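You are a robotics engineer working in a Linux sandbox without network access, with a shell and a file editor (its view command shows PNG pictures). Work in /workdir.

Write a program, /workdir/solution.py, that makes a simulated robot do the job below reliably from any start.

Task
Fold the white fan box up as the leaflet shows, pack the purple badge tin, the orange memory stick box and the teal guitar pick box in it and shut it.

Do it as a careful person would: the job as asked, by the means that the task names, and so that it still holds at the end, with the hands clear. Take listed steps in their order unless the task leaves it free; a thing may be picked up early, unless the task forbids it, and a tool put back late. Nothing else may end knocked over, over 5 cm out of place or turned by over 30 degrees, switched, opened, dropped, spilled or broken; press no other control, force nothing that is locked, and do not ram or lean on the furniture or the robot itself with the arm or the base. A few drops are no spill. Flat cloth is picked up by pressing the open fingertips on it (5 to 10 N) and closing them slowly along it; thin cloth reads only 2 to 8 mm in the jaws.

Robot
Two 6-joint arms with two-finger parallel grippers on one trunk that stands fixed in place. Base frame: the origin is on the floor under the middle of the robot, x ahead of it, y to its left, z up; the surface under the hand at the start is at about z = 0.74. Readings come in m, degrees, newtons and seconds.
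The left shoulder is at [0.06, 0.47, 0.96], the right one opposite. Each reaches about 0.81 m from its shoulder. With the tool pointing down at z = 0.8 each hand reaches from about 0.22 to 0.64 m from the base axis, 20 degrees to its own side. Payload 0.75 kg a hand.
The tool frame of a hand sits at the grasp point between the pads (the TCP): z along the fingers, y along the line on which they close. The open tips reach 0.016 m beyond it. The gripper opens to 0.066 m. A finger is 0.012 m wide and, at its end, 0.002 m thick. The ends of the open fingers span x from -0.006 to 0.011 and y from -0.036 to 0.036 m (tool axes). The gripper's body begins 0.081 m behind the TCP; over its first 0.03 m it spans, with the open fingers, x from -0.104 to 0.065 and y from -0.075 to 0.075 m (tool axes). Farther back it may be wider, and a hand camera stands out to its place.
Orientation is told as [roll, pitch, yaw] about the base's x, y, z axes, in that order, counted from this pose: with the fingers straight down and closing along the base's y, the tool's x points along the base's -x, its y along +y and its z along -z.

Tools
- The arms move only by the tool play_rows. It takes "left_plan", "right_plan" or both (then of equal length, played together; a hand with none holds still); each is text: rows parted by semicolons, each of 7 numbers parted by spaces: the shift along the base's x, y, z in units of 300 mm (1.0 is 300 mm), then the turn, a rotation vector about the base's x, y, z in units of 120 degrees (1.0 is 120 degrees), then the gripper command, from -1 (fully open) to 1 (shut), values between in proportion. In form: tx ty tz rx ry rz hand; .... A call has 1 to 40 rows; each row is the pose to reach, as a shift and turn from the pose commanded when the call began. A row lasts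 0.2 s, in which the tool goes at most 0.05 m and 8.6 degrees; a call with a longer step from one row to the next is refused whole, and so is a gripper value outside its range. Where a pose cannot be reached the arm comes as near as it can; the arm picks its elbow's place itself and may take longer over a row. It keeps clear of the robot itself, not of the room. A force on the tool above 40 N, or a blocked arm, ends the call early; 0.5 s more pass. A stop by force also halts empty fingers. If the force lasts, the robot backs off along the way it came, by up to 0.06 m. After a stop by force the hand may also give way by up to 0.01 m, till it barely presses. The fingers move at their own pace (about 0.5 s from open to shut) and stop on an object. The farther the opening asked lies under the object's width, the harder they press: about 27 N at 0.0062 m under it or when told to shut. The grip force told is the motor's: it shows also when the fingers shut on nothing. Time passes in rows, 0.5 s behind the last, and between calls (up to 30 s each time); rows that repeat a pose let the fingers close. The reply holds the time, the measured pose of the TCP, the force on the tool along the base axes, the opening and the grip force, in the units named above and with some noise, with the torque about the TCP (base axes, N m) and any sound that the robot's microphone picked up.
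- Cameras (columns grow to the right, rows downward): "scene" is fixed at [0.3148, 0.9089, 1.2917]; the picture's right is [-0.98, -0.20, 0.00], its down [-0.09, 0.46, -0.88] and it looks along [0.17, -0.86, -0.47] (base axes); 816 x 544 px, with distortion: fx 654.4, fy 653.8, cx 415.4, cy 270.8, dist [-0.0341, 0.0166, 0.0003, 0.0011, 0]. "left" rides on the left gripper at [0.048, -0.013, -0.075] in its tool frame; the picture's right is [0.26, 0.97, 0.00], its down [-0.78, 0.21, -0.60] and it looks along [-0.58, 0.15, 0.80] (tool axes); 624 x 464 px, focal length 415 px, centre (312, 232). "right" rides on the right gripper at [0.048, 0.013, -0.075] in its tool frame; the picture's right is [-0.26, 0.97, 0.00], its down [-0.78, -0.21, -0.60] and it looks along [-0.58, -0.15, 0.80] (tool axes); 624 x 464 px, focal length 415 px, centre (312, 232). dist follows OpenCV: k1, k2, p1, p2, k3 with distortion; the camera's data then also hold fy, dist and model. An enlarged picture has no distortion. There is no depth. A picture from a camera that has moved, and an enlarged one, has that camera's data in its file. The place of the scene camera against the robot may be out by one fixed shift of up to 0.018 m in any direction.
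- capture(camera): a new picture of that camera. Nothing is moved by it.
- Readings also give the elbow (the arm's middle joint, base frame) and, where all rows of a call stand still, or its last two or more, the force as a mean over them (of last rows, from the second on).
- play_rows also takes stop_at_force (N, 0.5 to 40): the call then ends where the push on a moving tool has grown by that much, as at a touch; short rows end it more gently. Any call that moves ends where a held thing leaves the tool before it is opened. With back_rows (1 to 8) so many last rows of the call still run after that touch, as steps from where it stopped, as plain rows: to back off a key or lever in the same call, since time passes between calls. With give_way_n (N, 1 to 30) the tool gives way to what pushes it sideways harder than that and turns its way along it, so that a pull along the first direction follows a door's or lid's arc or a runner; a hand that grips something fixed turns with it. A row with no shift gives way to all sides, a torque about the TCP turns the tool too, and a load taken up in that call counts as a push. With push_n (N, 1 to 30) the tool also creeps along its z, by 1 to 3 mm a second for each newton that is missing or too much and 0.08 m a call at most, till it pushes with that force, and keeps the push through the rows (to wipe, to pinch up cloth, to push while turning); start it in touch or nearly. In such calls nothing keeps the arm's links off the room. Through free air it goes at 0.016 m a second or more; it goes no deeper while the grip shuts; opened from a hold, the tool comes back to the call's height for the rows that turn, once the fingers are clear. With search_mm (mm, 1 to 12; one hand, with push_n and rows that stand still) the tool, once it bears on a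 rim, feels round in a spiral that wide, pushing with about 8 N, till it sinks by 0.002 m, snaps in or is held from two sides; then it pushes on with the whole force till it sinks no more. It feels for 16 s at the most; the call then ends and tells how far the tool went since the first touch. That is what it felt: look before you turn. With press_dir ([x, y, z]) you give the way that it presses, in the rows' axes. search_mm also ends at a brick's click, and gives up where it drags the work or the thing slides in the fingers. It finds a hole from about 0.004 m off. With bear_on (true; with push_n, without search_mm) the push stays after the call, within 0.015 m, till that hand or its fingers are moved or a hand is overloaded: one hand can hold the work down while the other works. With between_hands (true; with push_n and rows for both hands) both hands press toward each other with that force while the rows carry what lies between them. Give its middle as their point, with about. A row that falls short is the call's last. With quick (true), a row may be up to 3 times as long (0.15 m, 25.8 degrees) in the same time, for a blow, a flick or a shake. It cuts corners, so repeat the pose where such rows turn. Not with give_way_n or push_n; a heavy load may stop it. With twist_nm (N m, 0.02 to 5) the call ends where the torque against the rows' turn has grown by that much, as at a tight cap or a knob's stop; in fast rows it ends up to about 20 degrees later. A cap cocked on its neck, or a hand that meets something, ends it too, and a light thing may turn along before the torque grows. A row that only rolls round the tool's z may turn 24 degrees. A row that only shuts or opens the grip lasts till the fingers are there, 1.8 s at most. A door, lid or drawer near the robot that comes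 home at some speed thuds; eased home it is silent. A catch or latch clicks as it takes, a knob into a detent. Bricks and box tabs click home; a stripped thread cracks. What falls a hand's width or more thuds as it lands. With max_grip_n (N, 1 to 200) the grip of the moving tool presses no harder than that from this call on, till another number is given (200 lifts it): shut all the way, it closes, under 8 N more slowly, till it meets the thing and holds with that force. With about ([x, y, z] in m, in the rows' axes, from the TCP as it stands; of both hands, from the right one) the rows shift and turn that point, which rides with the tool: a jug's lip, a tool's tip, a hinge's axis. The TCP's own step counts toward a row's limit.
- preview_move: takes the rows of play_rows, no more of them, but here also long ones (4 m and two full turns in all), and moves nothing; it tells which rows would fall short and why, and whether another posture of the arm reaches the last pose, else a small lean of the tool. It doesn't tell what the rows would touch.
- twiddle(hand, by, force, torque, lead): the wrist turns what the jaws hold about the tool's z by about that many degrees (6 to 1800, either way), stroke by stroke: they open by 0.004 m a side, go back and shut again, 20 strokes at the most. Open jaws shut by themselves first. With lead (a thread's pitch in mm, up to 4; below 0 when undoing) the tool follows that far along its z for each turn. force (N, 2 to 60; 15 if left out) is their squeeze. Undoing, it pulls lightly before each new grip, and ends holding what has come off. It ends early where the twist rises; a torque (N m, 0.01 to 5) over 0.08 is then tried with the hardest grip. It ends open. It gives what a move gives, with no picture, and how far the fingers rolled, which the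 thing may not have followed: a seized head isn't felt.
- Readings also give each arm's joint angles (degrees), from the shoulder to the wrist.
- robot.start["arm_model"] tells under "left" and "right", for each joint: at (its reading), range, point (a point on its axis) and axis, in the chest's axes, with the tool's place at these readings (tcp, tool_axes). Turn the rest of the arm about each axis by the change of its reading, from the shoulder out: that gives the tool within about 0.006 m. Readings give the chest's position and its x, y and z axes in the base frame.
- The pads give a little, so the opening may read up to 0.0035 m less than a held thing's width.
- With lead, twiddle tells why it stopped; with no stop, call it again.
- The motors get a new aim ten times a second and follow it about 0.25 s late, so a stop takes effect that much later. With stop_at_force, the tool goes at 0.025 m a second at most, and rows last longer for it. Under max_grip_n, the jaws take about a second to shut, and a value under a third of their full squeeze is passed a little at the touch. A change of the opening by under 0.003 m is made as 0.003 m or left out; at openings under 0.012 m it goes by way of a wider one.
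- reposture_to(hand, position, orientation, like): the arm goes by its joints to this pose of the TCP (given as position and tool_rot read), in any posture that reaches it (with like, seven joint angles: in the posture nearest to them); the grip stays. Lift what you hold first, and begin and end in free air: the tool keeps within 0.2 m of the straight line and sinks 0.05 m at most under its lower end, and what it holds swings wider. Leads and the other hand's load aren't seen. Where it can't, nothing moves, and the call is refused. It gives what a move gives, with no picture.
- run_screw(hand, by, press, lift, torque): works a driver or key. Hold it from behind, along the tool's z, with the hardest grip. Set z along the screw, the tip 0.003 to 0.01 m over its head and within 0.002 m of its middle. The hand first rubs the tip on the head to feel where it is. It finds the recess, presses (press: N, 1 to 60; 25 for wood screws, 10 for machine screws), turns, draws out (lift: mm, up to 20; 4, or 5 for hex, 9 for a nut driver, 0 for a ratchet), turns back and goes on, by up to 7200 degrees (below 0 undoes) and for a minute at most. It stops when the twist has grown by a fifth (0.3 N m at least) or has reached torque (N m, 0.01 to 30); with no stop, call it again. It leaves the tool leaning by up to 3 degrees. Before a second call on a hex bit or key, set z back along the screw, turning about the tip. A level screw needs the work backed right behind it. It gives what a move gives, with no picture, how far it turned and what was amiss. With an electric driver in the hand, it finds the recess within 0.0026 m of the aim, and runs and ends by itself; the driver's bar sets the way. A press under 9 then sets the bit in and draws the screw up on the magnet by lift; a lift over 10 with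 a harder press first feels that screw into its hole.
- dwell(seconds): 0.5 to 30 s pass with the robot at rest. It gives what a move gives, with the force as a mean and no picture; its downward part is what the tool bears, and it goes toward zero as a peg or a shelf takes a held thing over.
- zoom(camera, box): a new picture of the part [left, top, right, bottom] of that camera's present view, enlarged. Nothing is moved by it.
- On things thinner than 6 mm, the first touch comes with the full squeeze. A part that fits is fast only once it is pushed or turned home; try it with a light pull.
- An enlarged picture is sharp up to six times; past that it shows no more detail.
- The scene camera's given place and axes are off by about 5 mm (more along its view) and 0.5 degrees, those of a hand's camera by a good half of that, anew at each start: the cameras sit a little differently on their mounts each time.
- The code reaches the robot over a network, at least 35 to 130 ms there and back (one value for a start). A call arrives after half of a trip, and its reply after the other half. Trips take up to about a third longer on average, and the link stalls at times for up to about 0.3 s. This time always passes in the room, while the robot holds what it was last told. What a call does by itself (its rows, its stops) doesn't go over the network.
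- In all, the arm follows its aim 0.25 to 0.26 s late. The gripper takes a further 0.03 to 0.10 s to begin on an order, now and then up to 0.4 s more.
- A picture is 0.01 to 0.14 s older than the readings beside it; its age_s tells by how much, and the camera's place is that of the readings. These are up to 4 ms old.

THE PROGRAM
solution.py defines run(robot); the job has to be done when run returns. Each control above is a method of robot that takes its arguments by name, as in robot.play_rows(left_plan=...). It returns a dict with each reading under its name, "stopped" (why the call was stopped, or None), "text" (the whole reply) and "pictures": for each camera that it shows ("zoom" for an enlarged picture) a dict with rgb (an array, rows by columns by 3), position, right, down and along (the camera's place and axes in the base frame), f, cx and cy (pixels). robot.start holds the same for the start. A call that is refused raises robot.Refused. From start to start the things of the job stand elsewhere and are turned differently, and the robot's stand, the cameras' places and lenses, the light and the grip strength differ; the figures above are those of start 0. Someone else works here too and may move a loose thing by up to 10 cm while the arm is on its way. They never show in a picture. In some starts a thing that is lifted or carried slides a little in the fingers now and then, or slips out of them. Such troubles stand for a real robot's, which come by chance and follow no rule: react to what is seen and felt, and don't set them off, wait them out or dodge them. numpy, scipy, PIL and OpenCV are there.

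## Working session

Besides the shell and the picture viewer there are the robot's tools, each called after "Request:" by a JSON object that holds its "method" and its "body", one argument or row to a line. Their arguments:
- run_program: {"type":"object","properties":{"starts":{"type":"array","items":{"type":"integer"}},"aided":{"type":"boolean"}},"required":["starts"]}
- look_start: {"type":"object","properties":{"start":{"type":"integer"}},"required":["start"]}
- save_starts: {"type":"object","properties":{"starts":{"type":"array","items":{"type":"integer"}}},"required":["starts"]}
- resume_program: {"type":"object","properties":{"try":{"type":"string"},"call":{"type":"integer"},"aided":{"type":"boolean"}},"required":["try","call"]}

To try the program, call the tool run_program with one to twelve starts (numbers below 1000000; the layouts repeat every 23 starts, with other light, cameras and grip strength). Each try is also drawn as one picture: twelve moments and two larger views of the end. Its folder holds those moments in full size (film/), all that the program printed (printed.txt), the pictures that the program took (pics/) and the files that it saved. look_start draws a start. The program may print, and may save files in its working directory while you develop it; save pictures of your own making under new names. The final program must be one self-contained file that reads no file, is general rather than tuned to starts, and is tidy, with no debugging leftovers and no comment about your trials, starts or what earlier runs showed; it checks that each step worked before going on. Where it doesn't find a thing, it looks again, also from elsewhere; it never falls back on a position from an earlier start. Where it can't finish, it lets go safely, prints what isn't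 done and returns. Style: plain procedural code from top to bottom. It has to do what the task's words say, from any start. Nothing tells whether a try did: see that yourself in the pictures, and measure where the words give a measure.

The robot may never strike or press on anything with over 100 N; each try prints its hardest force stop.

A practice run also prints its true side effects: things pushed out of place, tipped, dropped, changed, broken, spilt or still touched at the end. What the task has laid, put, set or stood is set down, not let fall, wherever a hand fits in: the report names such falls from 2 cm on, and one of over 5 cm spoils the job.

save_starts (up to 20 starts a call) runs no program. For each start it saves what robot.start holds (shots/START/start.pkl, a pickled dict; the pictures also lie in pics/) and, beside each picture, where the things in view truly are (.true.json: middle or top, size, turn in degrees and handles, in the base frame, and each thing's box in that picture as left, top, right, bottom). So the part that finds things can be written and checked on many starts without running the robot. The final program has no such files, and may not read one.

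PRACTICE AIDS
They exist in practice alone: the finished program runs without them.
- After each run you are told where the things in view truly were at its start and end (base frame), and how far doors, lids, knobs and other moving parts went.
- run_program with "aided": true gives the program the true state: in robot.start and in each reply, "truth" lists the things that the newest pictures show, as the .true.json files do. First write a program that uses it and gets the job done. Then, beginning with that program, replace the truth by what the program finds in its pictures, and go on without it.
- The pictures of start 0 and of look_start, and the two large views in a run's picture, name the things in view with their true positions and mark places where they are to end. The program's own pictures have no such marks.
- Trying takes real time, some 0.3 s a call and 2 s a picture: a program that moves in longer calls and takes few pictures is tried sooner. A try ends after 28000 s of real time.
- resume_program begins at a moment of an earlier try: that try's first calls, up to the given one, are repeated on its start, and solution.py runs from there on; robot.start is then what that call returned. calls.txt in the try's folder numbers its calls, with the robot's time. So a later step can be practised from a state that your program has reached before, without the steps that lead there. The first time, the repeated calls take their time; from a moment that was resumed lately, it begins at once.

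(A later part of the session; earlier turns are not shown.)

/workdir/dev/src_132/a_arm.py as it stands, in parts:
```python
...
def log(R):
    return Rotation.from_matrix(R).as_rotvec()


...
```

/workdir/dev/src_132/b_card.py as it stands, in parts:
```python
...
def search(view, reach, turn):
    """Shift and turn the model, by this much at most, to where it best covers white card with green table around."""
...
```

```bash
cd /workdir; cat src/b_card.py
```

```text
# ---------------------------------------------------------------- the box as a model
# Box frame: origin on the table under the middle of the floor panel, u to the box's right,
# v towards the lid, z up. Outlines are those of the flat blank, in mm.
THICK = 0.003


def make_panels():
    """name: (parent, hinge point, hinge axis, outline, indices of the outline's creased sides)"""
    def both(points):
        return points + [(-u, v) for u, v in points[::-1]]
    panels = {
        'floor': (None, (0, 0), (1, 0), both([(86.5, -69), (86.5, 69)]), (0, 1, 2, 3)),
        'front': ('floor', (0, -69), (-1, 0), both([(86.9, -114), (86.9, -69)]), (1, 3)),
        'top': ('front', (0, -114), (-1, 0), both([(83.9, -121), (83.9, -114)]), (1, 3)),
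        'inner': ('top', (0, -121), (-1, 0), both([(81, -164.3), (83.9, -121)]), (1,)),
        'back': ('floor', (0, 69), (1, 0), both([(86.9, 69), (86.9, 114.2)]), (1, 3)),
        'lid': ('back', (0, 114.2), (1, 0), both([(82.8, 114.2), (82.8, 242.3)]), (0, 1, 2, 3)),
        'tuck': ('lid', (0, 242.3), (1, 0), both([(77.4, 242.3), (65.7, 278.7)]), (3,))}
    side = [(86.5, -66.4), (131.7, -66.4), (131.7, 66.4), (86.5, 66.4)]
    front_ear = [(89.5, -124.6), (119.8, -124.6), (129.8, -104.2), (129.8, -65.8), (89.5, -65.8)]
    back_ear = [(89.5, 118.1), (119.8, 118.1), (129.8, 98), (129.8, 65.8), (89.5, 65.8)]
    tab = [(30, -164.3), (32, -167.3), (63, -167.3), (65, -164.3)]
    wing = [(82.8, 119.9), (91.8, 122.4), (103.8, 133.2), (119.2, 159.7), (119.2, 221), (82.8, 235.1)]
    for name, s in (('L', -1), ('R', 1)):
        panels['side' + name] = ('floor', (s * 86.5, 0), (0, -s), [(s * u, v) for u, v in side], (0, 2, 3))
        panels['front_ear' + name] = ('side' + name, (0, -65.8), (-1, 0), [(s * u, v) for u, v in front_ear], (3,))
        panels['back_ear' + name] = ('side' + name, (0, 65.8), (1, 0), [(s * u, v) for u, v in back_ear], (3,))
        panels['wing' + name] = ('lid', (s * 82.3, 0), (0, -s), [(s * u, v) for u, v in wing], (5,))
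        panels['tab' + name] = ('inner', (0, -164.3), (-1, 0), [(s * u, v) for u, v in tab], (3,))
    return panels


PANELS = make_panels()


def panel_poses(angles):
    """Pose of every panel (flat coordinates to box frame) for these crease angles."""
    out = {}
    for name, (parent, point, axis, _, _) in PANELS.items():
        p = np.r_[np.array(point) / 1000, THICK / 2]
        R = rot(np.r_[axis, 0], angles.get(name, 0.0))
        out[name] = (out[parent] if parent else np.eye(4)) @ pose(p - R @ p, R)
    return out


def prism(outline):
    """Half-spaces (n, c) with n.x <= c of a panel: its cut sides, then its upper and lower face."""
    a = np.array(outline, float) / 1000
    e = np.roll(a, -1, 0) - a
    n = np.column_stack([e[:, 1], -e[:, 0]]) / np.linalg.norm(e, axis=1)[:, None]
    n *= np.sign(((a - a.mean(0)) * n).sum(1))[:, None]
    return (np.vstack([np.column_stack([n, 0 * n[:, 0]]), UP, -UP]), np.r_[(n * a).sum(1), THICK, 0.0])


def cast(eye, rays, normals, offsets):
    """Where rays enter a convex body: distance (inf for a miss) and index of the face."""
    along = rays @ normals.T
    with np.errstate(divide='ignore', invalid='ignore'):
        t = (offsets - normals @ eye) / along
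    enter = np.where(along < 0, t, -np.inf)
    near, far = enter.max(1), np.where(along > 0, t, np.inf).min(1)
    return np.where((near < far) & (near > 0), near, np.inf), enter.argmax(1)


def finger_points(gap, s):
    """Corners of one finger in the tool frame; s is the side it is on."""
    rings = ((.016, .0065, 0, .002), (-.034, .025, .004, .024), (-.049, .030, .006, .028), (-.085, .022, .007, .028))
    return np.array([(x * w + .0025 - .002 * s, s * (gap / 2 + y), z)
                     for z, w, y0, y1 in rings for x in (-1, 1) for y in (y0, y1)])


def camera_pose(pic):
    return pose(pic['position'], exp(log(np.column_stack([pic['right'], pic['down'], pic['along']]))))


def project(pic, C, X):
    """Pixels and depths of points X for a camera at pose C."""
    q = (X - C[:3, 3]) @ C[:3, :3]
    z = np.maximum(q[:, 2], 1e-4)
    return np.column_stack([q[:, 0] / z * pic['f'] + pic['cx'], q[:, 1] / z * pic['f'] + pic['cy']]), q[:, 2]


def pixel_rays(pic, C, px):
    return np.column_stack([(px - [pic['cx'], pic['cy']]) / pic['f'], np.ones(len(px))]) @ C[:3, :3].T


def edge_samples(spacing=.004):
    """Points along the panels' rims on both faces: panel, point, direction, side index, face height."""
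    out = []
    for i, (_, _, _, outline, _) in enumerate(PANELS.values()):
        a = np.array(outline, float) / 1000
        for k in range(len(a)):
            e = a[(k + 1) % len(a)] - a[k]
            n = max(1, int(np.linalg.norm(e) / spacing))
            for t in (np.arange(n) + .5) / n:
                out += [np.r_[i, a[k] + e * t, z, e / np.linalg.norm(e), 0, k] for z in (0, THICK)]
    return np.array(out)


def what_is_seen(poses, eye, rays):
    """For each ray the depth, the panel hit (-1: none) and whether it is hit on a cut side."""
    depth, panel, cut = np.full(len(rays), np.inf), np.full(len(rays), -1), np.zeros(len(rays), bool)
    for i, (name, (_, _, _, outline, creases)) in enumerate(PANELS.items()):
        T = poses[name]
        t, face = cast(T[:3, :3].T @ (eye - T[:3, 3]), rays @ T[:3, :3], *prism(outline))
        nearer = t < depth
        depth[nearer], panel[nearer] = t[nearer], i
        cut[nearer] = ((face < len(outline)) & ~np.isin(face, creases))[nearer]
    return depth, panel, cut


def visible_edges(pic, C, angles, samples):
    """The model's rim points that show as card against a cut edge (kind 0) or against the table (kind 1)."""
    poses = panel_poses(angles)
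    T = np.array(list(poses.values()))[samples[:, 0].astype(int)]
    X = np.einsum('nij,nj->ni', T[:, :3, :3], samples[:, 1:4]) + T[:, :3, 3]
    px, z = project(pic, C, X)
    tangent = project(pic, C, X + 1e-4 * np.einsum('nij,nj->ni', T[:, :3, :3], samples[:, 4:7]))[0] - px
    normal = tangent[:, ::-1] * [1, -1] / (np.linalg.norm(tangent, axis=1)[:, None] + 1e-12)
    h, w = pic['rgb'].shape[:2]
    keep = (z > .02) & (px[:, 0] > 3) & (px[:, 0] < w - 4) & (px[:, 1] > 3) & (px[:, 1] < h - 4)
    samples, X, px, z, normal = samples[keep], X[keep], px[keep], z[keep], normal[keep]
    da, pa, ca = what_is_seen(poses, C[:3, 3], pixel_rays(pic, C, px + 1.3 * normal))
    db, pb, cb = what_is_seen(poses, C[:3, 3], pixel_rays(pic, C, px - 1.3 * normal))
    white_a, white_b = (pa >= 0) & ~ca, (pb >= 0) & ~cb
    own = ((pa == samples[:, 0]) | (pb == samples[:, 0])) & (np.minimum(da, db) > z - .004)
    edge = what_is_seen(poses, C[:3, 3], pixel_rays(pic, C, px))[0] > z - .0012
    keep = own & edge & (white_a != white_b)
    normal[white_a] *= -1
    kind = np.where(ca | cb, 0, 1)
    return samples[keep], normal[keep], kind[keep]


def channels(pic):
    """Log brightness, greenness and brownness of a picture, kept with it."""
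    if 'channels' not in pic:
        rgb = cv2.GaussianBlur(pic['rgb'].astype(np.float32), (0, 0), .7)
        green, brown = (np.log(rgb + 12) @ np.float32(w) for w in ([-.5, 1, -.5], [1, 0, -1]))
        pic['channels'] = np.log(rgb.mean(2) + 25), green, brown
    return pic['channels']


def profiles(image, px, normal, s):
    """The image's values at distances s along each normal."""
    at = (px[:, None] + s[None, :, None] * normal[:, None]).astype(np.float32)
    return cv2.remap(image, at[..., 0], at[..., 1], cv2.INTER_LINEAR, borderMode=cv2.BORDER_REPLICATE)


def edge_response(pic, px, normal, kind, reach):
    """How much each place along the normals looks like the expected edge (0 to about 1)."""
    s = np.arange(-reach - 2, reach + 2.01, .5)
    light, green, brown, hidden = (profiles(image, px, normal, s) for image in (*channels(pic), pic['hidden']))
    darker, greener, browner = (c[:, 8:] - c[:, :-8] for c in (-light, green, brown))
    dark_step, green_step, brown_step = (c[:, 5:-3] - c[:, 3:-5] for c in (-light, green, brown))
    cut = kind[:, None] == 0
    fine = np.where(cut, np.maximum(dark_step, 1.5 * brown_step), 2.5 * green_step + .5 * dark_step)
    strength = np.where(cut, np.maximum(darker / .7, (browner - .05) / .25),
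                        np.maximum(greener / .13, (darker - .5) / .7))
    strength = np.clip(strength, 0, 1) * (hidden[:, 4:-4] < .01) * np.clip((.125 - green[:, :-8]) / .06, 0, 1)
    return strength, fine, s[4:-4]


def find_edges(pic, px, normal, kind, reach):
    """Offset along each normal of the best edge nearby, and its strength."""
    strength, fine, s = edge_response(pic, px, normal, kind, reach)
    peak = np.zeros(fine.shape, bool)
    peak[:, 1:-1] = (fine[:, 1:-1] >= fine[:, :-2]) & (fine[:, 1:-1] > fine[:, 2:])
    score = strength * peak * np.exp(-.5 * (s / (.8 * reach)) ** 2) * np.sqrt(np.clip(fine / .3, 0, 1))
    k = np.clip(score.argmax(1), 1, len(s) - 2)
    i = np.arange(len(k))
    a, b, c = fine[i, k - 1], fine[i, k], fine[i, k + 1]
    return s[k] + .25 * np.clip((a - c) / np.minimum(a - 2 * b + c, -1e-6), -1, 1), strength[i, k] * (score[i, k] > .05)


def model_points(samples, angles):
    T = np.array(list(panel_poses(angles).values()))[samples[:, 0].astype(int)]
    return np.einsum('nij,nj->ni', T[:, :3, :3], samples[:, 1:4]) + T[:, :3, 3]


# ---------------------------------------------------------------- fitting the model to pictures

BOX = {'pose': None, 'angles': dict.fromkeys(PANELS, 0.0)}
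SAMPLES = edge_samples()
SLACK = np.array([.0007] * 3 + [.0025] * 3)  # how far a single picture's camera may be from where it is reckoned
SEEN = {cam: np.zeros(6) for cam in ('scene', 'left', 'right')}  # how each camera sits on its mount
CASTS = {cam: [] for cam in SEEN}  # how much too warm its pictures have been
TABLE_BROWNNESS = .08


def shifted(x):
    return pose(x[:3], exp(x[3:]))


def square(size):
    return np.ones((size, size), np.uint8)


def hide_body(mask, pic, C, points):
    """Mark the convex hull of these points, as far as it lies ahead of the camera."""
    local = apply(inv(C), points)
    ahead, behind = local[local[:, 2] > .01], local[local[:, 2] <= .01]
    if len(ahead) and len(behind):
        t = (ahead[:, None, 2] - .01) / (ahead[:, None, 2] - behind[None, :, 2])
        ahead = np.vstack([ahead, (ahead[:, None] + t[..., None] * (behind[None] - ahead[:, None])).reshape(-1, 3)])
    if len(ahead) > 2:
        cv2.fillConvexPoly(mask, cv2.convexHull(project(pic, np.eye(4), ahead)[0].astype(np.int32)), 1)


def corners(x, y, z):
    return np.array([(a, b, c) for a in x for b in y for c in z], float)


def arm_bodies(h, q, gap):
    """The arm as clouds of points whose hulls cover it: two fingers, then the rest."""
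    T, _, points = chain(h, q)
    hand = [finger_points(gap, -1), finger_points(gap, 1), corners((-.03, .03), (-.075, .075), (-.11, -.081)),
            corners((.03, .067), (-.027, .027), (-.105, -.07)), corners((-.106, 0), (-.025, .025), (-.15, -.1)),
            corners((-.035, .035), (-.03, .03), (-.22, -.1))]
    cube = corners(*[(-.03, .03)] * 3)
    return [apply(T, b) for b in hand] + [np.vstack([points[a] + cube, points[b] + cube]) for a, b in ((4, 2), (2, 0))]


def view_pose(view, offset=None, mount=None):
    """Where the camera of a picture truly was."""
    cam = view['camera']
    mount = SEEN[cam] if mount is None else mount
    if cam == 'scene':
        return camera_pose(view) @ shifted(mount)
    return fk(cam, view['q'] + (ARM[cam]['offset'] if offset is None else offset)) @ view['mount'] @ shifted(mount)


def balanced(pic, cam):
    """A picture without its camera's warm or cold cast, which is read off the green table."""
    light, green, brown = channels(dict(pic))
    table = (green > .08) & (green < .2) & (light > 4.5)
    if table.mean() > .04:
        CASTS[cam].append(np.median(brown[table & (light >= np.median(light[table]))]) - TABLE_BROWNNESS)
    return dict(pic, rgb=pic['rgb'] * np.exp(np.median(CASTS[cam] or 0) * np.array([-.55, 0, .55])).astype(np.float32))


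def as_view(pic, cam):
    """A picture with what is needed to place it, and with the robot's own parts marked."""
    view = dict(balanced(pic, cam), camera=cam, trim=np.eye(4), slack=1)
    if cam != 'scene':
        view['q'] = read_joints(cam)
        view['mount'] = inv(fk(cam, view['q'])) @ camera_pose(pic)
    C, mask = view_pose(view), np.zeros(pic['rgb'].shape[:2], np.uint8)
    for h in HANDS:
        load = [apply(tool(h), points) for points in ARM[h]['load']]
        for body in arm_bodies(h, joints(h), opening(h))[:2 if h == cam else None] + load:
            hide_body(mask, view, C, body)
    black = (cv2.GaussianBlur(pic['rgb'].max(2), (0, 0), 1) < 70).astype(np.uint8)
    black = cv2.morphologyEx(black, cv2.MORPH_OPEN, square(17)) & cv2.dilate(mask, square(61))
    view['hidden'] = cv2.dilate(mask | black, square(13)).astype(np.float32)
    keep_view(view)  # DEV
    return view


def look(cam):
    return as_view(STATE['robot'].capture(camera=cam)['pictures'][cam], cam)


def look_from_afar(centre, radius):
    """An enlarged picture of the scene camera around a point."""
    pic = STATE['scene']
    (at,), (depth,) = project(pic, camera_pose(pic) @ shifted(SEEN['scene']), np.array([centre]))
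    size = np.array(pic['rgb'].shape[1::-1])
    half = np.minimum(np.array([1, size[1] / size[0]]) * max(radius / depth * pic['f'], size[0] / 12), size / 2)
    at = np.clip(at, half, size - half)
    box = [int(x) for x in np.r_[at - half, at + half]]
    return as_view(STATE['robot'].zoom(camera='scene', box=box)['pictures']['zoom'], 'scene')


def borne_by(creases):
    """Which of the rim points move with these creases."""
    moving = set(creases)
    for name, (parent, *_) in PANELS.items():
        if parent in moving:
            moving.add(name)
    return np.array([name in moving for name in PANELS])[SAMPLES[:, 0].astype(int)]


def fit(views, spread, reaches, leave_out=()):
    """Fit the box to the edges in these pictures. spread names what may change, and by about how much:
    'box' (6 numbers), creases (degrees), a camera's mount or an arm's joint offsets. Returns the share of
    the expected edge points that was found, and how many were expected."""
    blocks, sigma = {}, []
    for key, s in list(spread.items()) + [(i, SLACK * view['slack']) for i, view in enumerate(views)]:
        s = np.atleast_1d(s)
        blocks[key] = np.arange(len(sigma), len(sigma) + len(s))
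        sigma += list(s)
    sigma = np.array(sigma, float)
    x = np.zeros(len(sigma))

    def part(x, key, size=6):
        return x[blocks[key]] if key in blocks else np.zeros(size)

    def angles_of(x):
        return {name: BOX['angles'].get(name, 0.0) + part(x, name, 1)[0] for name in PANELS}

    def eye(x, i):
        cam = views[i]['camera']
        offset = None if cam == 'scene' else ARM[cam]['offset'] + part(x, cam + ' joints')
        C = view_pose(views[i], offset, SEEN[cam] + part(x, cam))
        return inv(BOX['pose'] @ shifted(part(x, 'box'))) @ C @ views[i]['trim'] @ shifted(part(x, i))

    creases = [k for k in blocks if k in PANELS]
    for reach in reaches:
        H, g = np.eye(len(x)), -x / sigma
        found = wanted = 0
        angles = angles_of(x)
        for i, view in enumerate(views):
            C = eye(x, i)
            samples, normal, kind = visible_edges(view, C, angles, SAMPLES[~borne_by(leave_out)])
            X = model_points(samples, angles)
            px, depth = project(view, C, X)
            free = view['hidden'][px[:, 1].astype(int), px[:, 0].astype(int)] == 0
            if free.sum() < 3:
                continue
            samples, normal, kind, X, px, depth = (a[free] for a in (samples, normal, kind, X, px, depth))
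            per_mm = view['f'] / depth / 1000
            span = np.clip(reach * np.median(per_mm), 2.5, 130)
            d, strength = find_edges(view, px, normal, kind, np.round(span))
            wanted += len(samples)
            found += ((strength > .4) & (np.abs(d) < np.maximum(1.5, per_mm))).sum()
            J = np.zeros((len(d), len(x)))
            for key in [k for k in ('box', view['camera'], view['camera'] + ' joints', i) if k in blocks] + creases:
                for j in blocks[key]:
                    y = x.copy()
                    y[j] += sigma[j] * 1e-3
                    if key in PANELS:
                        moved, _ = project(view, C, model_points(samples, angles_of(y)))
                    else:
                        moved, _ = project(view, eye(y, i), X)
                    J[:, j] = ((moved - px) * normal).sum(1) * 1e3
            weight = (strength > .4) / (1 + (4 * d / span) ** 2) / (span / 2) ** 2
            H += J.T @ (J * weight[:, None])
            g += J.T @ (weight * d)
        x += sigma * np.linalg.solve(H, g)
    BOX['angles'] = angles_of(x)
    BOX['pose'] = BOX['pose'] @ shifted(part(x, 'box'))
    for cam in SEEN:
        SEEN[cam] = SEEN[cam] + part(x, cam)
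    for h in HANDS:
        ARM[h]['offset'] = ARM[h]['offset'] + part(x, h + ' joints')
        ARM[h]['q'] = ARM[h]['q'] + part(x, h + ' joints')
    for i, view in enumerate(views):
        view['trim'] = view['trim'] @ shifted(part(x, i))
    return found / max(wanted, 1), wanted


def agreement(views, angles, samples):
    """How well the pictures bear out these rim points: each edge found counts for, each one missed against."""
    total = 0.0
    for view in views:
        C = inv(BOX['pose']) @ view_pose(view) @ view['trim']
        seen, normal, kind = visible_edges(view, C, angles, samples)
        px, depth = project(view, C, model_points(seen, angles))
        free = view['hidden'][px[:, 1].astype(int), px[:, 0].astype(int)] == 0
        if free.any():
            reach = np.round(max(.002 * view['f'] / np.median(depth), 2.5))
            d, strength = find_edges(view, px[free], normal[free], kind[free], reach)
            total += (np.minimum(strength / .6, 1) * (1 - .5 * (d / reach) ** 2) - .25).sum()
    return total


def sweep(views, name, low, high):
    """Set a crease to the angle between low and high that fits the pictures best. Returns how well it fits."""
    angles = np.arange(low, high + 1, 2.5)
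    scores = [agreement(views, {**BOX['angles'], name: a}, SAMPLES[borne_by([name])]) for a in angles]
    BOX['angles'][name] = angles[np.argmax(scores)]
    return max(scores)


def likeliest(views, options):
    """Set the creases to those of several sets of angles that fit the pictures best."""
    scores = [agreement(views, {**BOX['angles'], **angles}, SAMPLES[borne_by(angles)]) for angles in options]
    BOX['angles'].update(options[np.argmax(scores)])
    compare('  lk %.0f first %.0f last %.0f' % (max(scores), scores[0], max(scores[len(scores) // 4:])), options[0])  # DEV


def card_likeness(view):
    """Per pixel, from -1 to 1 and with a border of 0: how much it looks like card that lies, like card that stands
    (which may be in deep shade) and like the table."""
    rgb = cv2.blur(np.log(view['rgb'].astype(np.float32) + 12), (3, 3))
    green = np.clip((rgb @ np.float32([-.5, 1, -.5]) - .04) / .04, 0, 1)
    shade = np.median(rgb[..., 1][(green > .5) & (view['hidden'] == 0)]) - rgb[..., 1]
    plain = np.ptp(rgb, axis=2) < .36
    card = (1 - green) * plain * (rgb[..., 1] > np.log(70)) * np.where(shade < .1, 1, .75)
    maps = 2 * card - 1, np.maximum(2 * card - 1, np.clip(6 * (shade - .35), -1, .4)), .5 * green - card
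    return np.pad(maps * (view['hidden'] == 0), ((0, 0), (1, 1), (1, 1)))


def surface(eye):
    """Points that a camera at eye sees of the model and the table around it, and which look each should have."""
    grid = np.mgrid[-.26:.26:.013, -.28:.4:.013, :1].transpose(1, 2, 3, 0)[:, :, 0]
    rays, poses = grid.reshape(-1, 3) - eye, panel_poses(BOX['angles'])
    depth, panel, _ = what_is_seen(poses, eye, rays)
    covered = panel >= 0
    keep = cv2.dilate(covered.reshape(grid.shape[:2]).astype(np.uint8), square(5)).ravel() > 0
    stands = np.array([abs(T[2, 2]) < .8 for T in poses.values()])
    return (eye + rays * np.where(covered, depth, 1)[:, None])[keep], np.where(covered, stands[panel], 2)[keep]


def search(view, reach, turn):
    """Shift and turn the model, by this much at most, to where it best covers white card with green table around."""
    looks = card_likeness(view)
    for reach, step, turn, turn_step in ((reach, .012, turn, 5), (.021, .003, min(turn, 6), 1.5)):
        C = inv(BOX['pose']) @ view_pose(view)
        steps = np.arange(-reach, reach + step / 2, step)
        shifts = np.array([(x, y, 0) for x in steps for y in steps])
        best = -np.inf, None
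        for yaw in np.arange(-turn, turn + .1, turn_step):
            points, which = surface(rot(UP, -yaw) @ C[:3, 3])
            px = project(view, C, (shifts[:, None] + points @ rot(UP, yaw).T).reshape(-1, 3))[0]
            px = np.clip(px + 1.5, 0, np.array(looks.shape[:0:-1]) - 1).astype(int).reshape(len(shifts), -1, 2)
            score = looks[which, px[..., 1], px[..., 0]].mean(1)
            if score.max() > best[0]:
                best = score.max(), pose(shifts[score.argmax()], rot(UP, yaw))
        BOX['pose'] = BOX['pose'] @ best[1]
```

```bash
cd /workdir; cat src/z_dev.py dev/lib.py dev/ed.py dev/m1.py dev/m2.py dev/build.py; grep -h '^ledge' runs/*/log.txt runs/*/printed.txt 2>/dev/null | sort | uniq -c | sort -k3,3n | head -70
```

```text
import pickle,re
np.set_printoptions(precision=2,suppress=True,linewidth=200)
VIEWS=[];LOG=[];LAST={};CALLS=[]
def save_log():pickle.dump((LOG,ARM),open('log.pkl','wb'));pickle.dump(CALLS,open('calls.pkl','wb'))
NAMES={'left side':'sideL','right side':'sideR','left front ear':'front_earL','right front ear':'front_earR','left back ear':'back_earL','right back ear':'back_earR','front wall':'front','wall top':'top','inner wall':'inner','back wall':'back','lid':'lid','left lid wing':'wingL','right lid wing':'wingR'}
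SHORT={'sideL':'sL','sideR':'sR','front_earL':'feL','front_earR':'feR','back_earL':'beL','back_earR':'beR','front':'F','top':'T','inner':'I','back':'B','lid':'Lid','wingL':'wL','wingR':'wR','tuck':'tk'}
def true_state(tr=None):
    tr=tr or STATE['reply'].get('truth') or [];B=None;a={};tilt=0
    for t in tr:
        if t['name']=='white fan box':B=pose(t['centre'][:2]+[t['centre'][2]-.0015],rot(UP,t['yaw']));tilt=t['tilt']
        elif 'now' in t and t['name'].startswith('white fan box'):a[NAMES.get(t['name'][14:],'tuck')]=t['now']
    return B,a,tilt
def fmt(a):return ' '.join('%s=%.0f'%(SHORT[k],a[k]) for k in SHORT if k in a)
def yaw_of(B):return np.degrees(np.arctan2(B[1,0],B[0,0]))
def say(tag='',h=None,off=(0,0,TIP)):
    B,a,tilt=true_state();r=STATE['reply']
    s='%s t%.0f'%(tag,r['time_s'])
    if B is not None and not h:s+=' box %.0f %.0f %.0f%s %s'%(B[0,3]*1000,B[1,3]*1000,yaw_of(B),' tilt %s'%tilt if tilt else '',fmt({k:x for k,x in a.items() if abs(x-LAST.get(k,0))>1.1}));LAST.update({k:x for k,x in a.items() if abs(x-LAST.get(k,0))>1.1})
    if h:s+=' '+fmt({k:x for k,x in a.items() if abs(x-BOX['angles'].get(k,0))>4 and (k in('back','lid','tuck') or BOX['angles']['tuck']<5)})
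    if h and B is not None:s+=' @%s%s'%((apply(inv(BOX['pose']),B[:3,3])[:2]*1000).round(),' TILT %s'%tilt if tilt else '')
    if h:s+=' | tip %s err %s F %s gap %.0f/%.0fN'%((apply(inv(BOX['pose'])@tool(h),off)*1000).round(),(inv(BOX['pose'])[:3,:3]@(apply(tool(h),off)-apply(aim(h),off))*1000).round(),(BOX['pose'][:3,:3].T@force(h)).round(0),opening(h)*1000,r[h+'_grip_force'])
    s=re.sub(r'\[ +','[',re.sub(r'\. *','  ',s) if 0 else re.sub(r' +',' ',re.sub(r'\.(?!\d)','',s)))
    print(s)
def ncall():return STATE['robot']._n-1+STATE.get('n0',0)
def save(name='state'):
    STATE['nsaved']=ncall()
    STATE['scene']={**STATE['scene'],'rgb':np.zeros(STATE['scene']['rgb'].shape,'u1')}
    pickle.dump((ARM,BOX,SEEN,{k:v for k,v in STATE.items() if k not in('robot','reply')}),open(name+'.pkl','wb'))
    print('SAVED',name,'call',ncall())
def save_views():
    pickle.dump((VIEWS,ARM,SEEN,BOX),open('views.pkl','wb'))
def keep_view(w):
    VIEWS.append(({k:v for k,v in w.items() if k not in('channels','rgb')}|{'hidden':cv2.imencode('.png',w['hidden'].astype('u1'))[1],'call':(ncall(),STATE['robot']._n-1),'seen':dict(SEEN)},dict(BOX['angles']),BOX['pose'],STATE['reply'].get('truth')))
def load(robot,blob):
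    import base64,zlib
    a,b,s,st=pickle.loads(zlib.decompress(base64.b64decode(blob)))
    for h in HANDS:ARM[h].update(a[h])
    for h in HANDS:ARM[h].setdefault('push',np.zeros(3));ARM[h].setdefault('load',[])
    STATE['clicked']=False
    STATE['ledge']=(np.array([1.,0,0]),.82)
    BOX.update(b);SEEN.update(s);STATE.update(st);STATE.update(robot=robot,reply=robot.start,n0=st.get('nsaved',38))
def overlay(view,name=None):
    C=inv(BOX['pose'])@view_pose(view);im=view['rgb'][...,::-1].copy();im[view['hidden']>0]//=2
    sm,n,kind=visible_edges(view,C,BOX['angles'],SAMPLES);px,_=project(view,C,model_points(sm,BOX['angles']))
    for p,k in zip(px,kind):cv2.circle(im,tuple((p*16).astype(int)),18,(0,0,255) if k else (255,255,0),-1,cv2.LINE_AA,4)
    if name:cv2.imwrite('o_%03d_%s.png'%(ncall(),name),im)
    return im
def snap(r=.2,v=0):return look_from_afar(apply(BOX['pose'],[0,v,.04]),r)
def compare(tag,names=()):
    B,a,tilt=true_state();s=tag+' '+fmt({k:BOX['angles'][k] for k in names})
    if B is not None:
        e=inv(B)@BOX['pose'];s+=' |pe %.0f %.0f %.1f'%(e[0,3]*1000,e[1,3]*1000,yaw_of(e))
        bad={k:x for k,x in a.items() if abs(x-BOX['angles'][k])>2.5}
        if bad:s+=' TRUE '+' '.join('%s=%.0f(%.0f)'%(SHORT[k],x,BOX['angles'][k]) for k,x in bad.items())
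    print(s)
def run(robot):
    if BLOB:load(robot,BLOB)
    else:set_up(robot)
    import sys,traceback
    out=sys.stdout;sys.stdout=open('log.txt','w',buffering=1)
    try:main(robot)
    except Exception:traceback.print_exc(file=sys.stdout)
    finally:
        save();save_views();save_log();sys.stdout.close();sys.stdout=out
        L=open('log.txt').read().split('\n')[:-2]
        print('\n'.join(l[:170] for l in (L[-STATE['tail']:] if STATE.get('tail') else [l for l in L if l.startswith(('Stopped','The box is'))] or L[-6:])))

def body_gap(ql,qr,gl=.03,gr=.03):
    from scipy.spatial import cKDTree
    def cloud(h,q,g):
        out=[];rng=np.random.default_rng(0)
        for b in arm_bodies(h,q,g):
            i=rng.integers(0,len(b),(600,3));w=rng.dirichlet([.4]*3,600);out.append(np.vstack([b,(b[i]*w[...,None]).sum(1)]))
        return np.vstack(out)
    return cKDTree(cloud('left',ql,gl)).query(cloud('right',qr,gr))[0].min()

def rewind(n,hs=('left',)):
    STATE['n0']=n
    for h in hs:ARM[h].update(q=joints(h),sent=read_pose(h),lost=True,push=np.zeros(3),gap=opening(h))
def trace(tag,h,side,names=('front','top','inner'),frame=None):
    B,a,tilt=true_state();F=frame if frame is not None else crease_frame('front')
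    p=apply(inv(F)@tool(h),[0,-side*opening(h)/2,TIP])*1000;f=F[:3,:3].T@force(h)
    print(tag,' '.join('%s=%.0f'%(SHORT[k],a[k]) for k in names if k in a),'tip %.1f %.1f lean %.0f gap %.1f/%.0f F %.0f %.0f'%(p[0],p[2],np.degrees(np.arcsin((inv(F)@tool(h))[0,2])),opening(h)*1000,STATE['reply'][h+'_grip_force'],f[0],f[2]))
def good_error(name,T):
    t=[t for t in STATE['reply'].get('truth') or [] if t['name'].endswith(name)]
    print(name[:5],(T[:3,3]*1000).round(),*([((T[:2,3]-t[0]['centre'][:2])*1000).round(),'%.0f'%((yaw_of(T)-t[0]['yaw']+90)%180-90)] if t else []))
import glob,sys,json,os
exec(''.join(open(f).read() for f in sorted(glob.glob('/workdir/src/*.py'))))
class Lazy(dict):
    def __missing__(s,k):
        if k=='rgb':s[k]=cv2.imread(s['file'])[...,::-1].copy()
        elif k=='hidden':s[k]=cv2.imdecode(s['hid'],0).astype('f4')
        else:raise KeyError(k)
        return s[k]
def full(w):
    w=Lazy(w);w['rgb'];w['hidden'];return dict(w)
def load_views(run):
    p=glob.glob('/workdir/runs/%s_*/views.pkl'%run)[0] if '/' not in run else run
    v,a,s,b=pickle.load(open(p,'rb'))
    for h in HANDS:ARM[h].update(a[h])
    SEEN.update(s);BOX.update(b);out=[]
    files=sorted((f for f in glob.glob(os.path.dirname(p)+'/pics/*.png') if not os.path.basename(f).startswith('000_')),key=lambda f:int(os.path.basename(f).split('_')[0]))
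    files=files[len(files)-len(v):]
    for k,(w,*rest) in enumerate(v):
        w=Lazy(w)
        if 'call' in w:
            w['hid']=w.pop('hidden')
            w['file']=files[k]
        else:w['hidden']=w['hidden'].astype('f4')
        out.append((w,*rest))
    return out
def edit(f, pairs):
    p='/workdir/src/'+f; s=open(p).read()
    for a,b in pairs:
        assert s.count(a)==1,(f,s.count(a),a)
        s=s.replace(a,b)
    open(p,'w').write(s)

def main(robot):
    job(robot)
def main(robot):
    STATE['tail']=9
    job(robot,8)
import sys,glob,base64,zlib
# build.py experiment.py [state.pkl]
s=''.join(open(f).read() for f in sorted(glob.glob('/workdir/src/*.py')))
if len(sys.argv)>2:s+='\nBLOB=%r\n'%base64.b64encode(zlib.compress(open(glob.glob(sys.argv[2])[0],'rb').read()))
else:s+='\nBLOB=None\n'
s+=open(sys.argv[1]).read()
compile(s,'solution.py','exec');open('/workdir/solution.py','w').write(s)
      1 ledge -2 0.8500000000000001
      1 ledge -2 0.8600000000000001
      1 ledge 0 0.8300000000000001
      1 ledge 0 0.9300000000000002
      1 ledge 0 0.9600000000000002
      2 ledge 0 0.8800000000000001
      2 ledge 0 0.9400000000000002
      3 ledge 0 0.8600000000000001
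      4 ledge 0 0.8700000000000001
      4 ledge 0 0.8900000000000001
      4 ledge 0 0.9200000000000002
      5 ledge 0 0.8500000000000001
      6 ledge 0 0.8400000000000001
      7 ledge 0 0.9000000000000001
      7 ledge 0 0.9100000000000001
      1 ledge 2 0.8800000000000001
      1 ledge 2 0.8900000000000001
      1 ledge 44 0.8600000000000001
      1 ledge 44 0.8800000000000001
      2 ledge 44 0.8700000000000001
      2 ledge 46 0.8300000000000001
      2 ledge 46 0.8400000000000001
      2 ledge 46 0.8500000000000001
```

```bash
cd /workdir; python3 - <<'E'
import glob,re,os
rows=[]
for f in sorted(glob.glob('runs/1[0-3]*/log.txt')):
    s=open(f).read()
    m=re.search(r'ledge (\S+) (\S+)',s)
    if not m: continue
    st=int(re.search(r'start(\d+)',f).group(1))
    if '== fold_tuck' not in s: continue
    tail=s.split('== fold_tuck')[1]
    rows.append((round(float(m.group(2)),2),int(m.group(1)),st%23,f.split('/')[1],tail.count('\nsteady'),tail.count('\nsq'),tail.count('\npressed'),'OK' if 'packed and shut' in tail else 'FAIL'))
for r in sorted(rows): print(*r)
E
cat src/a_arm.py | sed -n 1,260p
```

```text
0.83 46 14 119_start520 0 1 1 OK
0.84 0 8 116_start54 0 1 1 OK
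0.84 0 11 116_start57 0 1 1 OK
0.84 0 13 116_start59 0 1 1 OK
0.84 0 19 119_start525 0 1 1 OK
0.85 -2 12 116_start58 0 1 1 OK
0.85 0 12 119_start518 0 1 1 OK
0.85 0 16 116_start62 0 1 1 OK
0.85 0 22 119_start528 0 1 1 OK
0.85 46 14 116_start60 0 2 1 OK
0.85 46 14 128_start106 0 1 1 OK
0.86 0 20 109_start43 0 0 1 FAIL
0.86 44 21 119_start504 0 1 1 OK
0.87 0 19 109_start42 0 0 0 FAIL
0.87 0 22 109_start45 0 0 1 FAIL
0.88 0 3 119_start532 0 1 1 OK
0.88 2 2 109_start48 0 0 1 OK
0.88 44 21 116_start67 0 1 1 OK
0.89 0 9 116_start55 0 1 1 OK
0.89 0 15 119_start521 0 1 1 OK
0.89 2 10 116_start56 0 1 1 OK
0.9 0 1 119_start530 0 1 1 OK
0.9 0 3 109_start49 0 0 1 OK
0.9 0 18 116_start64 0 1 1 OK
0.91 0 0 109_start46 0 0 1 OK
0.91 0 1 109_start47 0 0 1 OK
0.91 0 4 109_start50 0 0 1 OK
0.91 0 17 116_start63 0 1 1 OK
0.91 0 18 119_start524 0 1 1 OK
0.94 0 7 109_start53 0 0 1 OK
0.96 0 6 109_start52 0 0 1 OK
"""Fold the fan box from its flat blank, pack three goods in it and shut it.

The blank is modelled as panels joined by creases. The model is fitted to the edges in the cameras' pictures, first to
calibrate the arms and then after every fold, to see where the box lies and how far each crease has sprung back.
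Lengths are in metres and angles in degrees; a pose is a 4 x 4 matrix; h names a hand and q its joint angles.
"""
import re
from contextlib import suppress

import numpy as np
import cv2
from scipy.optimize import least_squares
from scipy.spatial.transform import Rotation

UP = np.array([0.0, 0.0, 1.0])
DOWN = np.diag([-1.0, 1.0, -1.0])
HANDS = ('left', 'right')
TABLE = 0.74
OPEN = 0.066
TIP = 0.016
BAR = (.175, .834)  # front and top of the robot's bar that carries the shoulders
JOINTS = [0, 1, 3, 4, 5, 6]
SOFTNESS = np.array([.9, .26, .25, 1.0, .9, 4.0])  # degrees that each joint gives under 1 N m
FELT_SOFTNESS = np.array([.65, .28, .21, .73, .25, 2.3])  # the same, under 1 N m of the force reading
STATE = {}
ARM = {h: {} for h in HANDS}


class Stuck(Exception):
    """A step could not be done."""


class Moved(Exception):
    """A thing is not where it was last seen."""


# ---------------------------------------------------------------- poses

def sin(deg):
    return np.sin(np.radians(deg))


def cos(deg):
    return np.cos(np.radians(deg))


def unit(v):
    return np.asarray(v, float) / np.linalg.norm(v)


def exp(w):
    return cv2.Rodrigues(np.asarray(w, float))[0]


def log(R):
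    return Rotation.from_matrix(R).as_rotvec()


def rot(axis, deg):
    return exp(unit(axis) * np.radians(deg))


def pose(p=(0, 0, 0), R=np.eye(3)):
    T = np.eye(4)
    T[:3, :3], T[:3, 3] = R, p
    return T


def inv(T):
    return pose(-T[:3, :3].T @ T[:3, 3], T[:3, :3].T)


def apply(T, X):
    return np.asarray(X, float) @ T[:3, :3].T + T[:3, 3]


def turn_about(point, axis, deg):
    R = rot(axis, deg)
    return pose(np.asarray(point, float) - R @ point, R)


def between(A, B, t):
    return pose(A[:3, 3] + (B[:3, 3] - A[:3, 3]) * t, exp(log(B[:3, :3] @ A[:3, :3].T) * t) @ A[:3, :3])


def lifted(T, height):
    return pose(height * UP) @ T


def heading(v):
    return np.degrees(np.arctan2(v[1], v[0]))


def apart(A, B):
    """Distance and angle in degrees between two poses."""
    return np.linalg.norm(A[:3, 3] - B[:3, 3]), np.degrees(np.linalg.norm(log(A[:3, :3] @ B[:3, :3].T)))


def axes(z, y):
    """Tool orientation with the fingers along z, closing along y."""
    z = unit(z)
    y = unit(np.asarray(y, float) - z * np.dot(y, z))
    return np.column_stack([np.cross(y, z), y, z])


# ---------------------------------------------------------------- arms

def chain(h, q):
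    """Tool pose, Jacobian and joint places for joint angles q."""
    m = ARM[h]
    T, turns, points = m['chest'], [], []
    for axis, point, angle in zip(m['axis'], m['point'], q - m['at']):
        turns.append(T[:3, :3] @ axis)
        points.append(T[:3, :3] @ point + T[:3, 3])
        R = exp(axis * np.radians(angle))
        T = T @ pose(point - R @ point, R)
    T = T @ m['tool']
    turns, points = np.array(turns), np.array(points)
    return T, np.vstack([np.cross(turns, T[:3, 3] - points).T, turns.T]), points


def fk(h, q):
    return chain(h, q)[0]


def ik(h, T, q):
    """Joint angles near q for tool pose T, or None."""
    q = np.array(q, float)
    for _ in range(40):
        F, J, _ = chain(h, q)
        e = np.r_[T[:3, 3] - F[:3, 3], cv2.Rodrigues(T[:3, :3] @ F[:3, :3].T)[0].ravel()]
        if np.abs(e).max() < 2e-5:
            return q
        d = np.degrees(np.linalg.solve(J.T @ J + 1e-6 * np.eye(6), J.T @ e))
        q += d * min(1, 25 / np.abs(d).max())
    return None


def joint_room(h, q):
    """Degrees left to the nearest joint limit or singular posture; below 0 if q is not usable."""
    if q is None:
        return -99.0
    low, high = ARM[h]['range'].T
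    return min((q - low - 6).min(), (high - 6 - q).min(), q[2] - 22, 158 - q[2], abs(q[4]) - 8)


def postures(h, T):
    """The usable elbow-up joint angles for tool pose T."""
    found = []
    wrist = T[:3, 3] - .2 * T[:3, 2] - shoulder(h)
    if not .12 < np.linalg.norm(wrist) < .59:
        return found
    waist = heading(wrist) * ARM[h]['axis'][0][2]
    for roll in (-90, 90):
        q = ik(h, T, [waist, 25, 90, 0, 60, roll])
        if q is not None:
            break
    if q is not None:
        for flip in (q, q * [1, 1, 1, 1, -1, 1] + [0, 0, 0, 180, 0, 180]):
            flip = (flip + 180) % 360 - 180
            if joint_room(h, flip) > 0:
                found.append(flip)
    return found


def weight_torque(h, q):
    """The torque of the arm's own weight on each joint."""
    T, J, points = chain(h, q)
    masses = ((1, .8, (points[1] + points[2]) / 2), (2, .6, (points[2] + points[4]) / 2),
              (4, .9, points[4] + .08 * T[:3, 2]), (5, .1, points[4] + .09 * T[:3, 2] - .07 * T[:3, 0]))
    return np.array([sum(np.cross(c - points[j], -9.81 * m * UP) @ J[3:, j] for k, m, c in masses if k >= j)
                     for j in range(6)])


def servo_error(h, q):
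    """Per joint, in degrees: how far it sags under the arm's weight, and how far friction makes it trail."""
    g = weight_torque(h, q)
    return g * [0, -.11, -.11, .3, -.15, -4], np.array([.18, .27 + .07 * abs(g[1]), .38, .18, .22, .15])


def read_pose(h):
    r = STATE['reply']
    return pose(r[h + '_position'], Rotation.from_euler('xyz', r[h + '_tool_rot'], degrees=True).as_matrix() @ DOWN)


def read_joints(h):
    q = np.array(STATE['reply'][h + '_joint angles'])[JOINTS]
    fine = ik(h, read_pose(h), q)
    return q if fine is None or np.abs(fine - q).max() > .5 else fine


def joints(h):
    """The true joint angles: those read, with the calibrated offsets."""
    return read_joints(h) + ARM[h]['offset']


def tool(h):
    return fk(h, joints(h))


def aim(h):
    """The tool pose in which the last plan ended."""
    return fk(h, ARM[h]['q'])


def force(h):
    return np.array(STATE['reply'].get(h + '_mean force', STATE['reply'][h + '_ft_force']))


def opening(h):
    return STATE['reply'][h + '_finger_gap']


def felt_command(h):
    """The command under which the arm would be where it is and bear the load that it feels."""
    q, reply = read_joints(h), STATE['reply']
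    torques = chain(h, q)[1].T @ np.r_[reply[h + '_ft_force'], reply[h + '_wrist_torque']]
    return fk(h, q + servo_error(h, q)[0] - FELT_SOFTNESS * torques)


def set_up(robot):
    start = robot.start
    STATE.update(robot=robot, reply=start, scene=start['pictures']['scene'], clicked=False)
    for h in HANDS:
        m = start['arm_model'][h]
        ARM[h].update({k: np.array(m[k], float)[JOINTS] for k in ('at', 'range', 'point', 'axis')})
        ARM[h].update(chest=pose(start['chest position'], np.array(start['chest axes']).T),
                      tool=pose(m['tcp'], exp(log(np.array(m['tool_axes']).T))),
                      offset=np.zeros(6), gap=OPEN, push=np.zeros(3), load=[])
        ARM[h]['axis'] /= np.linalg.norm(ARM[h]['axis'], axis=1)[:, None]
        ARM[h]['q'] = read_joints(h)
        ARM[h]['sent'] = felt_command(h)


def send(plans, **options):
    """Play rows given as commanded poses and openings. False if the call ended early."""
    rows = {}
    for h, plan in plans.items():
        last = ARM[h]['sent']
        rows[h + '_plan'] = ';'.join(' '.join('%.6f' % x for x in np.r_[
            (T[:3, 3] - last[:3, 3]) / .3, np.degrees(log(T[:3, :3] @ last[:3, :3].T)) / 120,
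            np.clip(1 - 2 * gap / OPEN, -1, 1)]) for T, gap in plan)
    reply = STATE['reply'] = STATE['robot'].play_rows(**rows, **options)
    ended = bool(reply['stopped']) or 'out of reach' in reply['text']
    STATE['clicked'] |= 'click' in reply['text']
    for h, plan in plans.items():
        ARM[h]['sent'], ARM[h]['gap'] = plan[-1]
    for h in HANDS:
        # A stop makes the robot drop both hands' commands; so does an overload, which shows only in the lost push.
        sent, felt, here = ARM[h]['sent'], felt_command(h), read_pose(h)
        slack = apart(felt, sent)[0] > .018 and apart(felt, here)[0] < .5 * apart(sent, here)[0]
        if reply['stopped'] or (ended and h in plans) or (slack and ARM[h]['push'][2] < -5):
            if not ended: print('SILENT', h, (1000 * (felt_command(h) - ARM[h]['sent'])[:3, 3]).round())  # DEV
            ARM[h].update(sent=felt, q=joints(h), push=np.zeros(3), lost=True)
    CALLS.append((ncall(), {h: (ARM[h]['sent'], read_pose(h), force(h)) for h in HANDS}, reply['text'], list(plans), options))  # DEV
    for l in reply['text'].split('\n'):  # DEV
        if not l.startswith(('stopped', 'left', 'right', 'chest', 'time', 'stops so')):  # DEV
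            print('TEXT', l[:150])  # DEV
    if ended:  # DEV
        print('ENDED', str(reply['stopped'])[:STATE.get('verb', 70)])  # DEV
```

```bash
cd /workdir; python3 - <<'E'
import cv2,numpy as np
d='runs/133_start121/'
ims=[cv2.resize(cv2.imread(d+f),(780,520)) for f in ('film/10_1253s.png','pics/758_zoom.png','pics/790_zoom.png','pics/813_zoom.png')]
cv2.imwrite('/tmp/a.png',np.vstack([np.hstack(ims[:2]),np.hstack(ims[2:])]))
E
```

```text
(no output)
```

View /tmp/a.png

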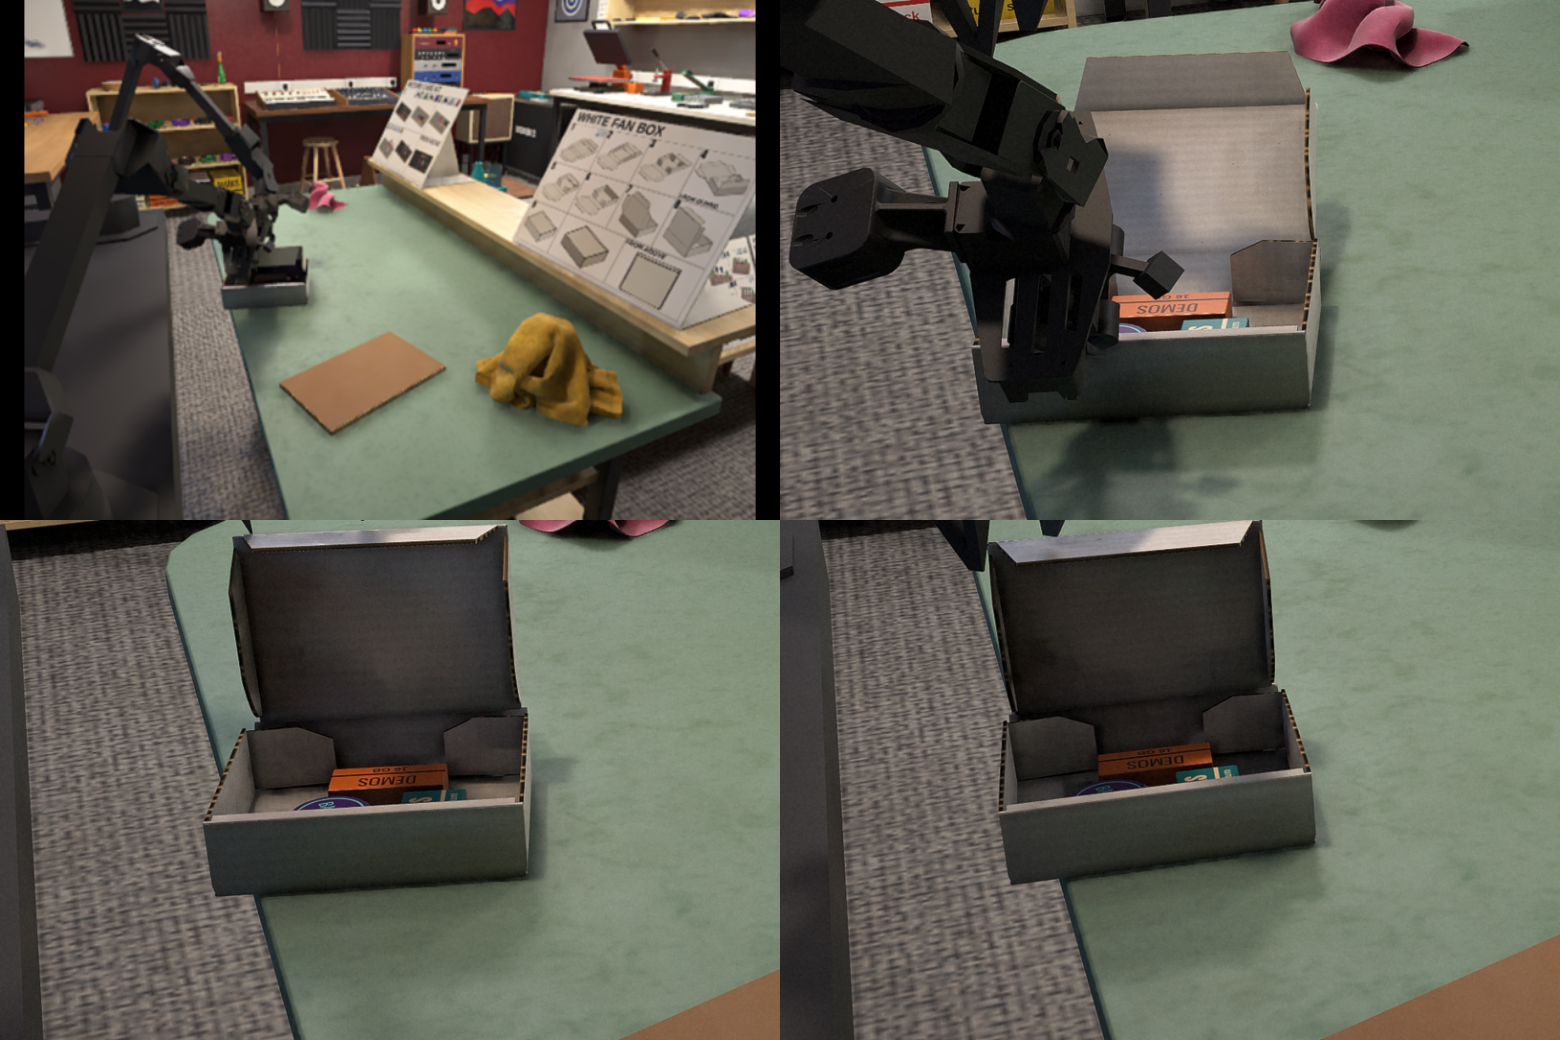

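```bash
cd /workdir; python3 dev/build.py dev/m1.py
```

```text
(no output)
```

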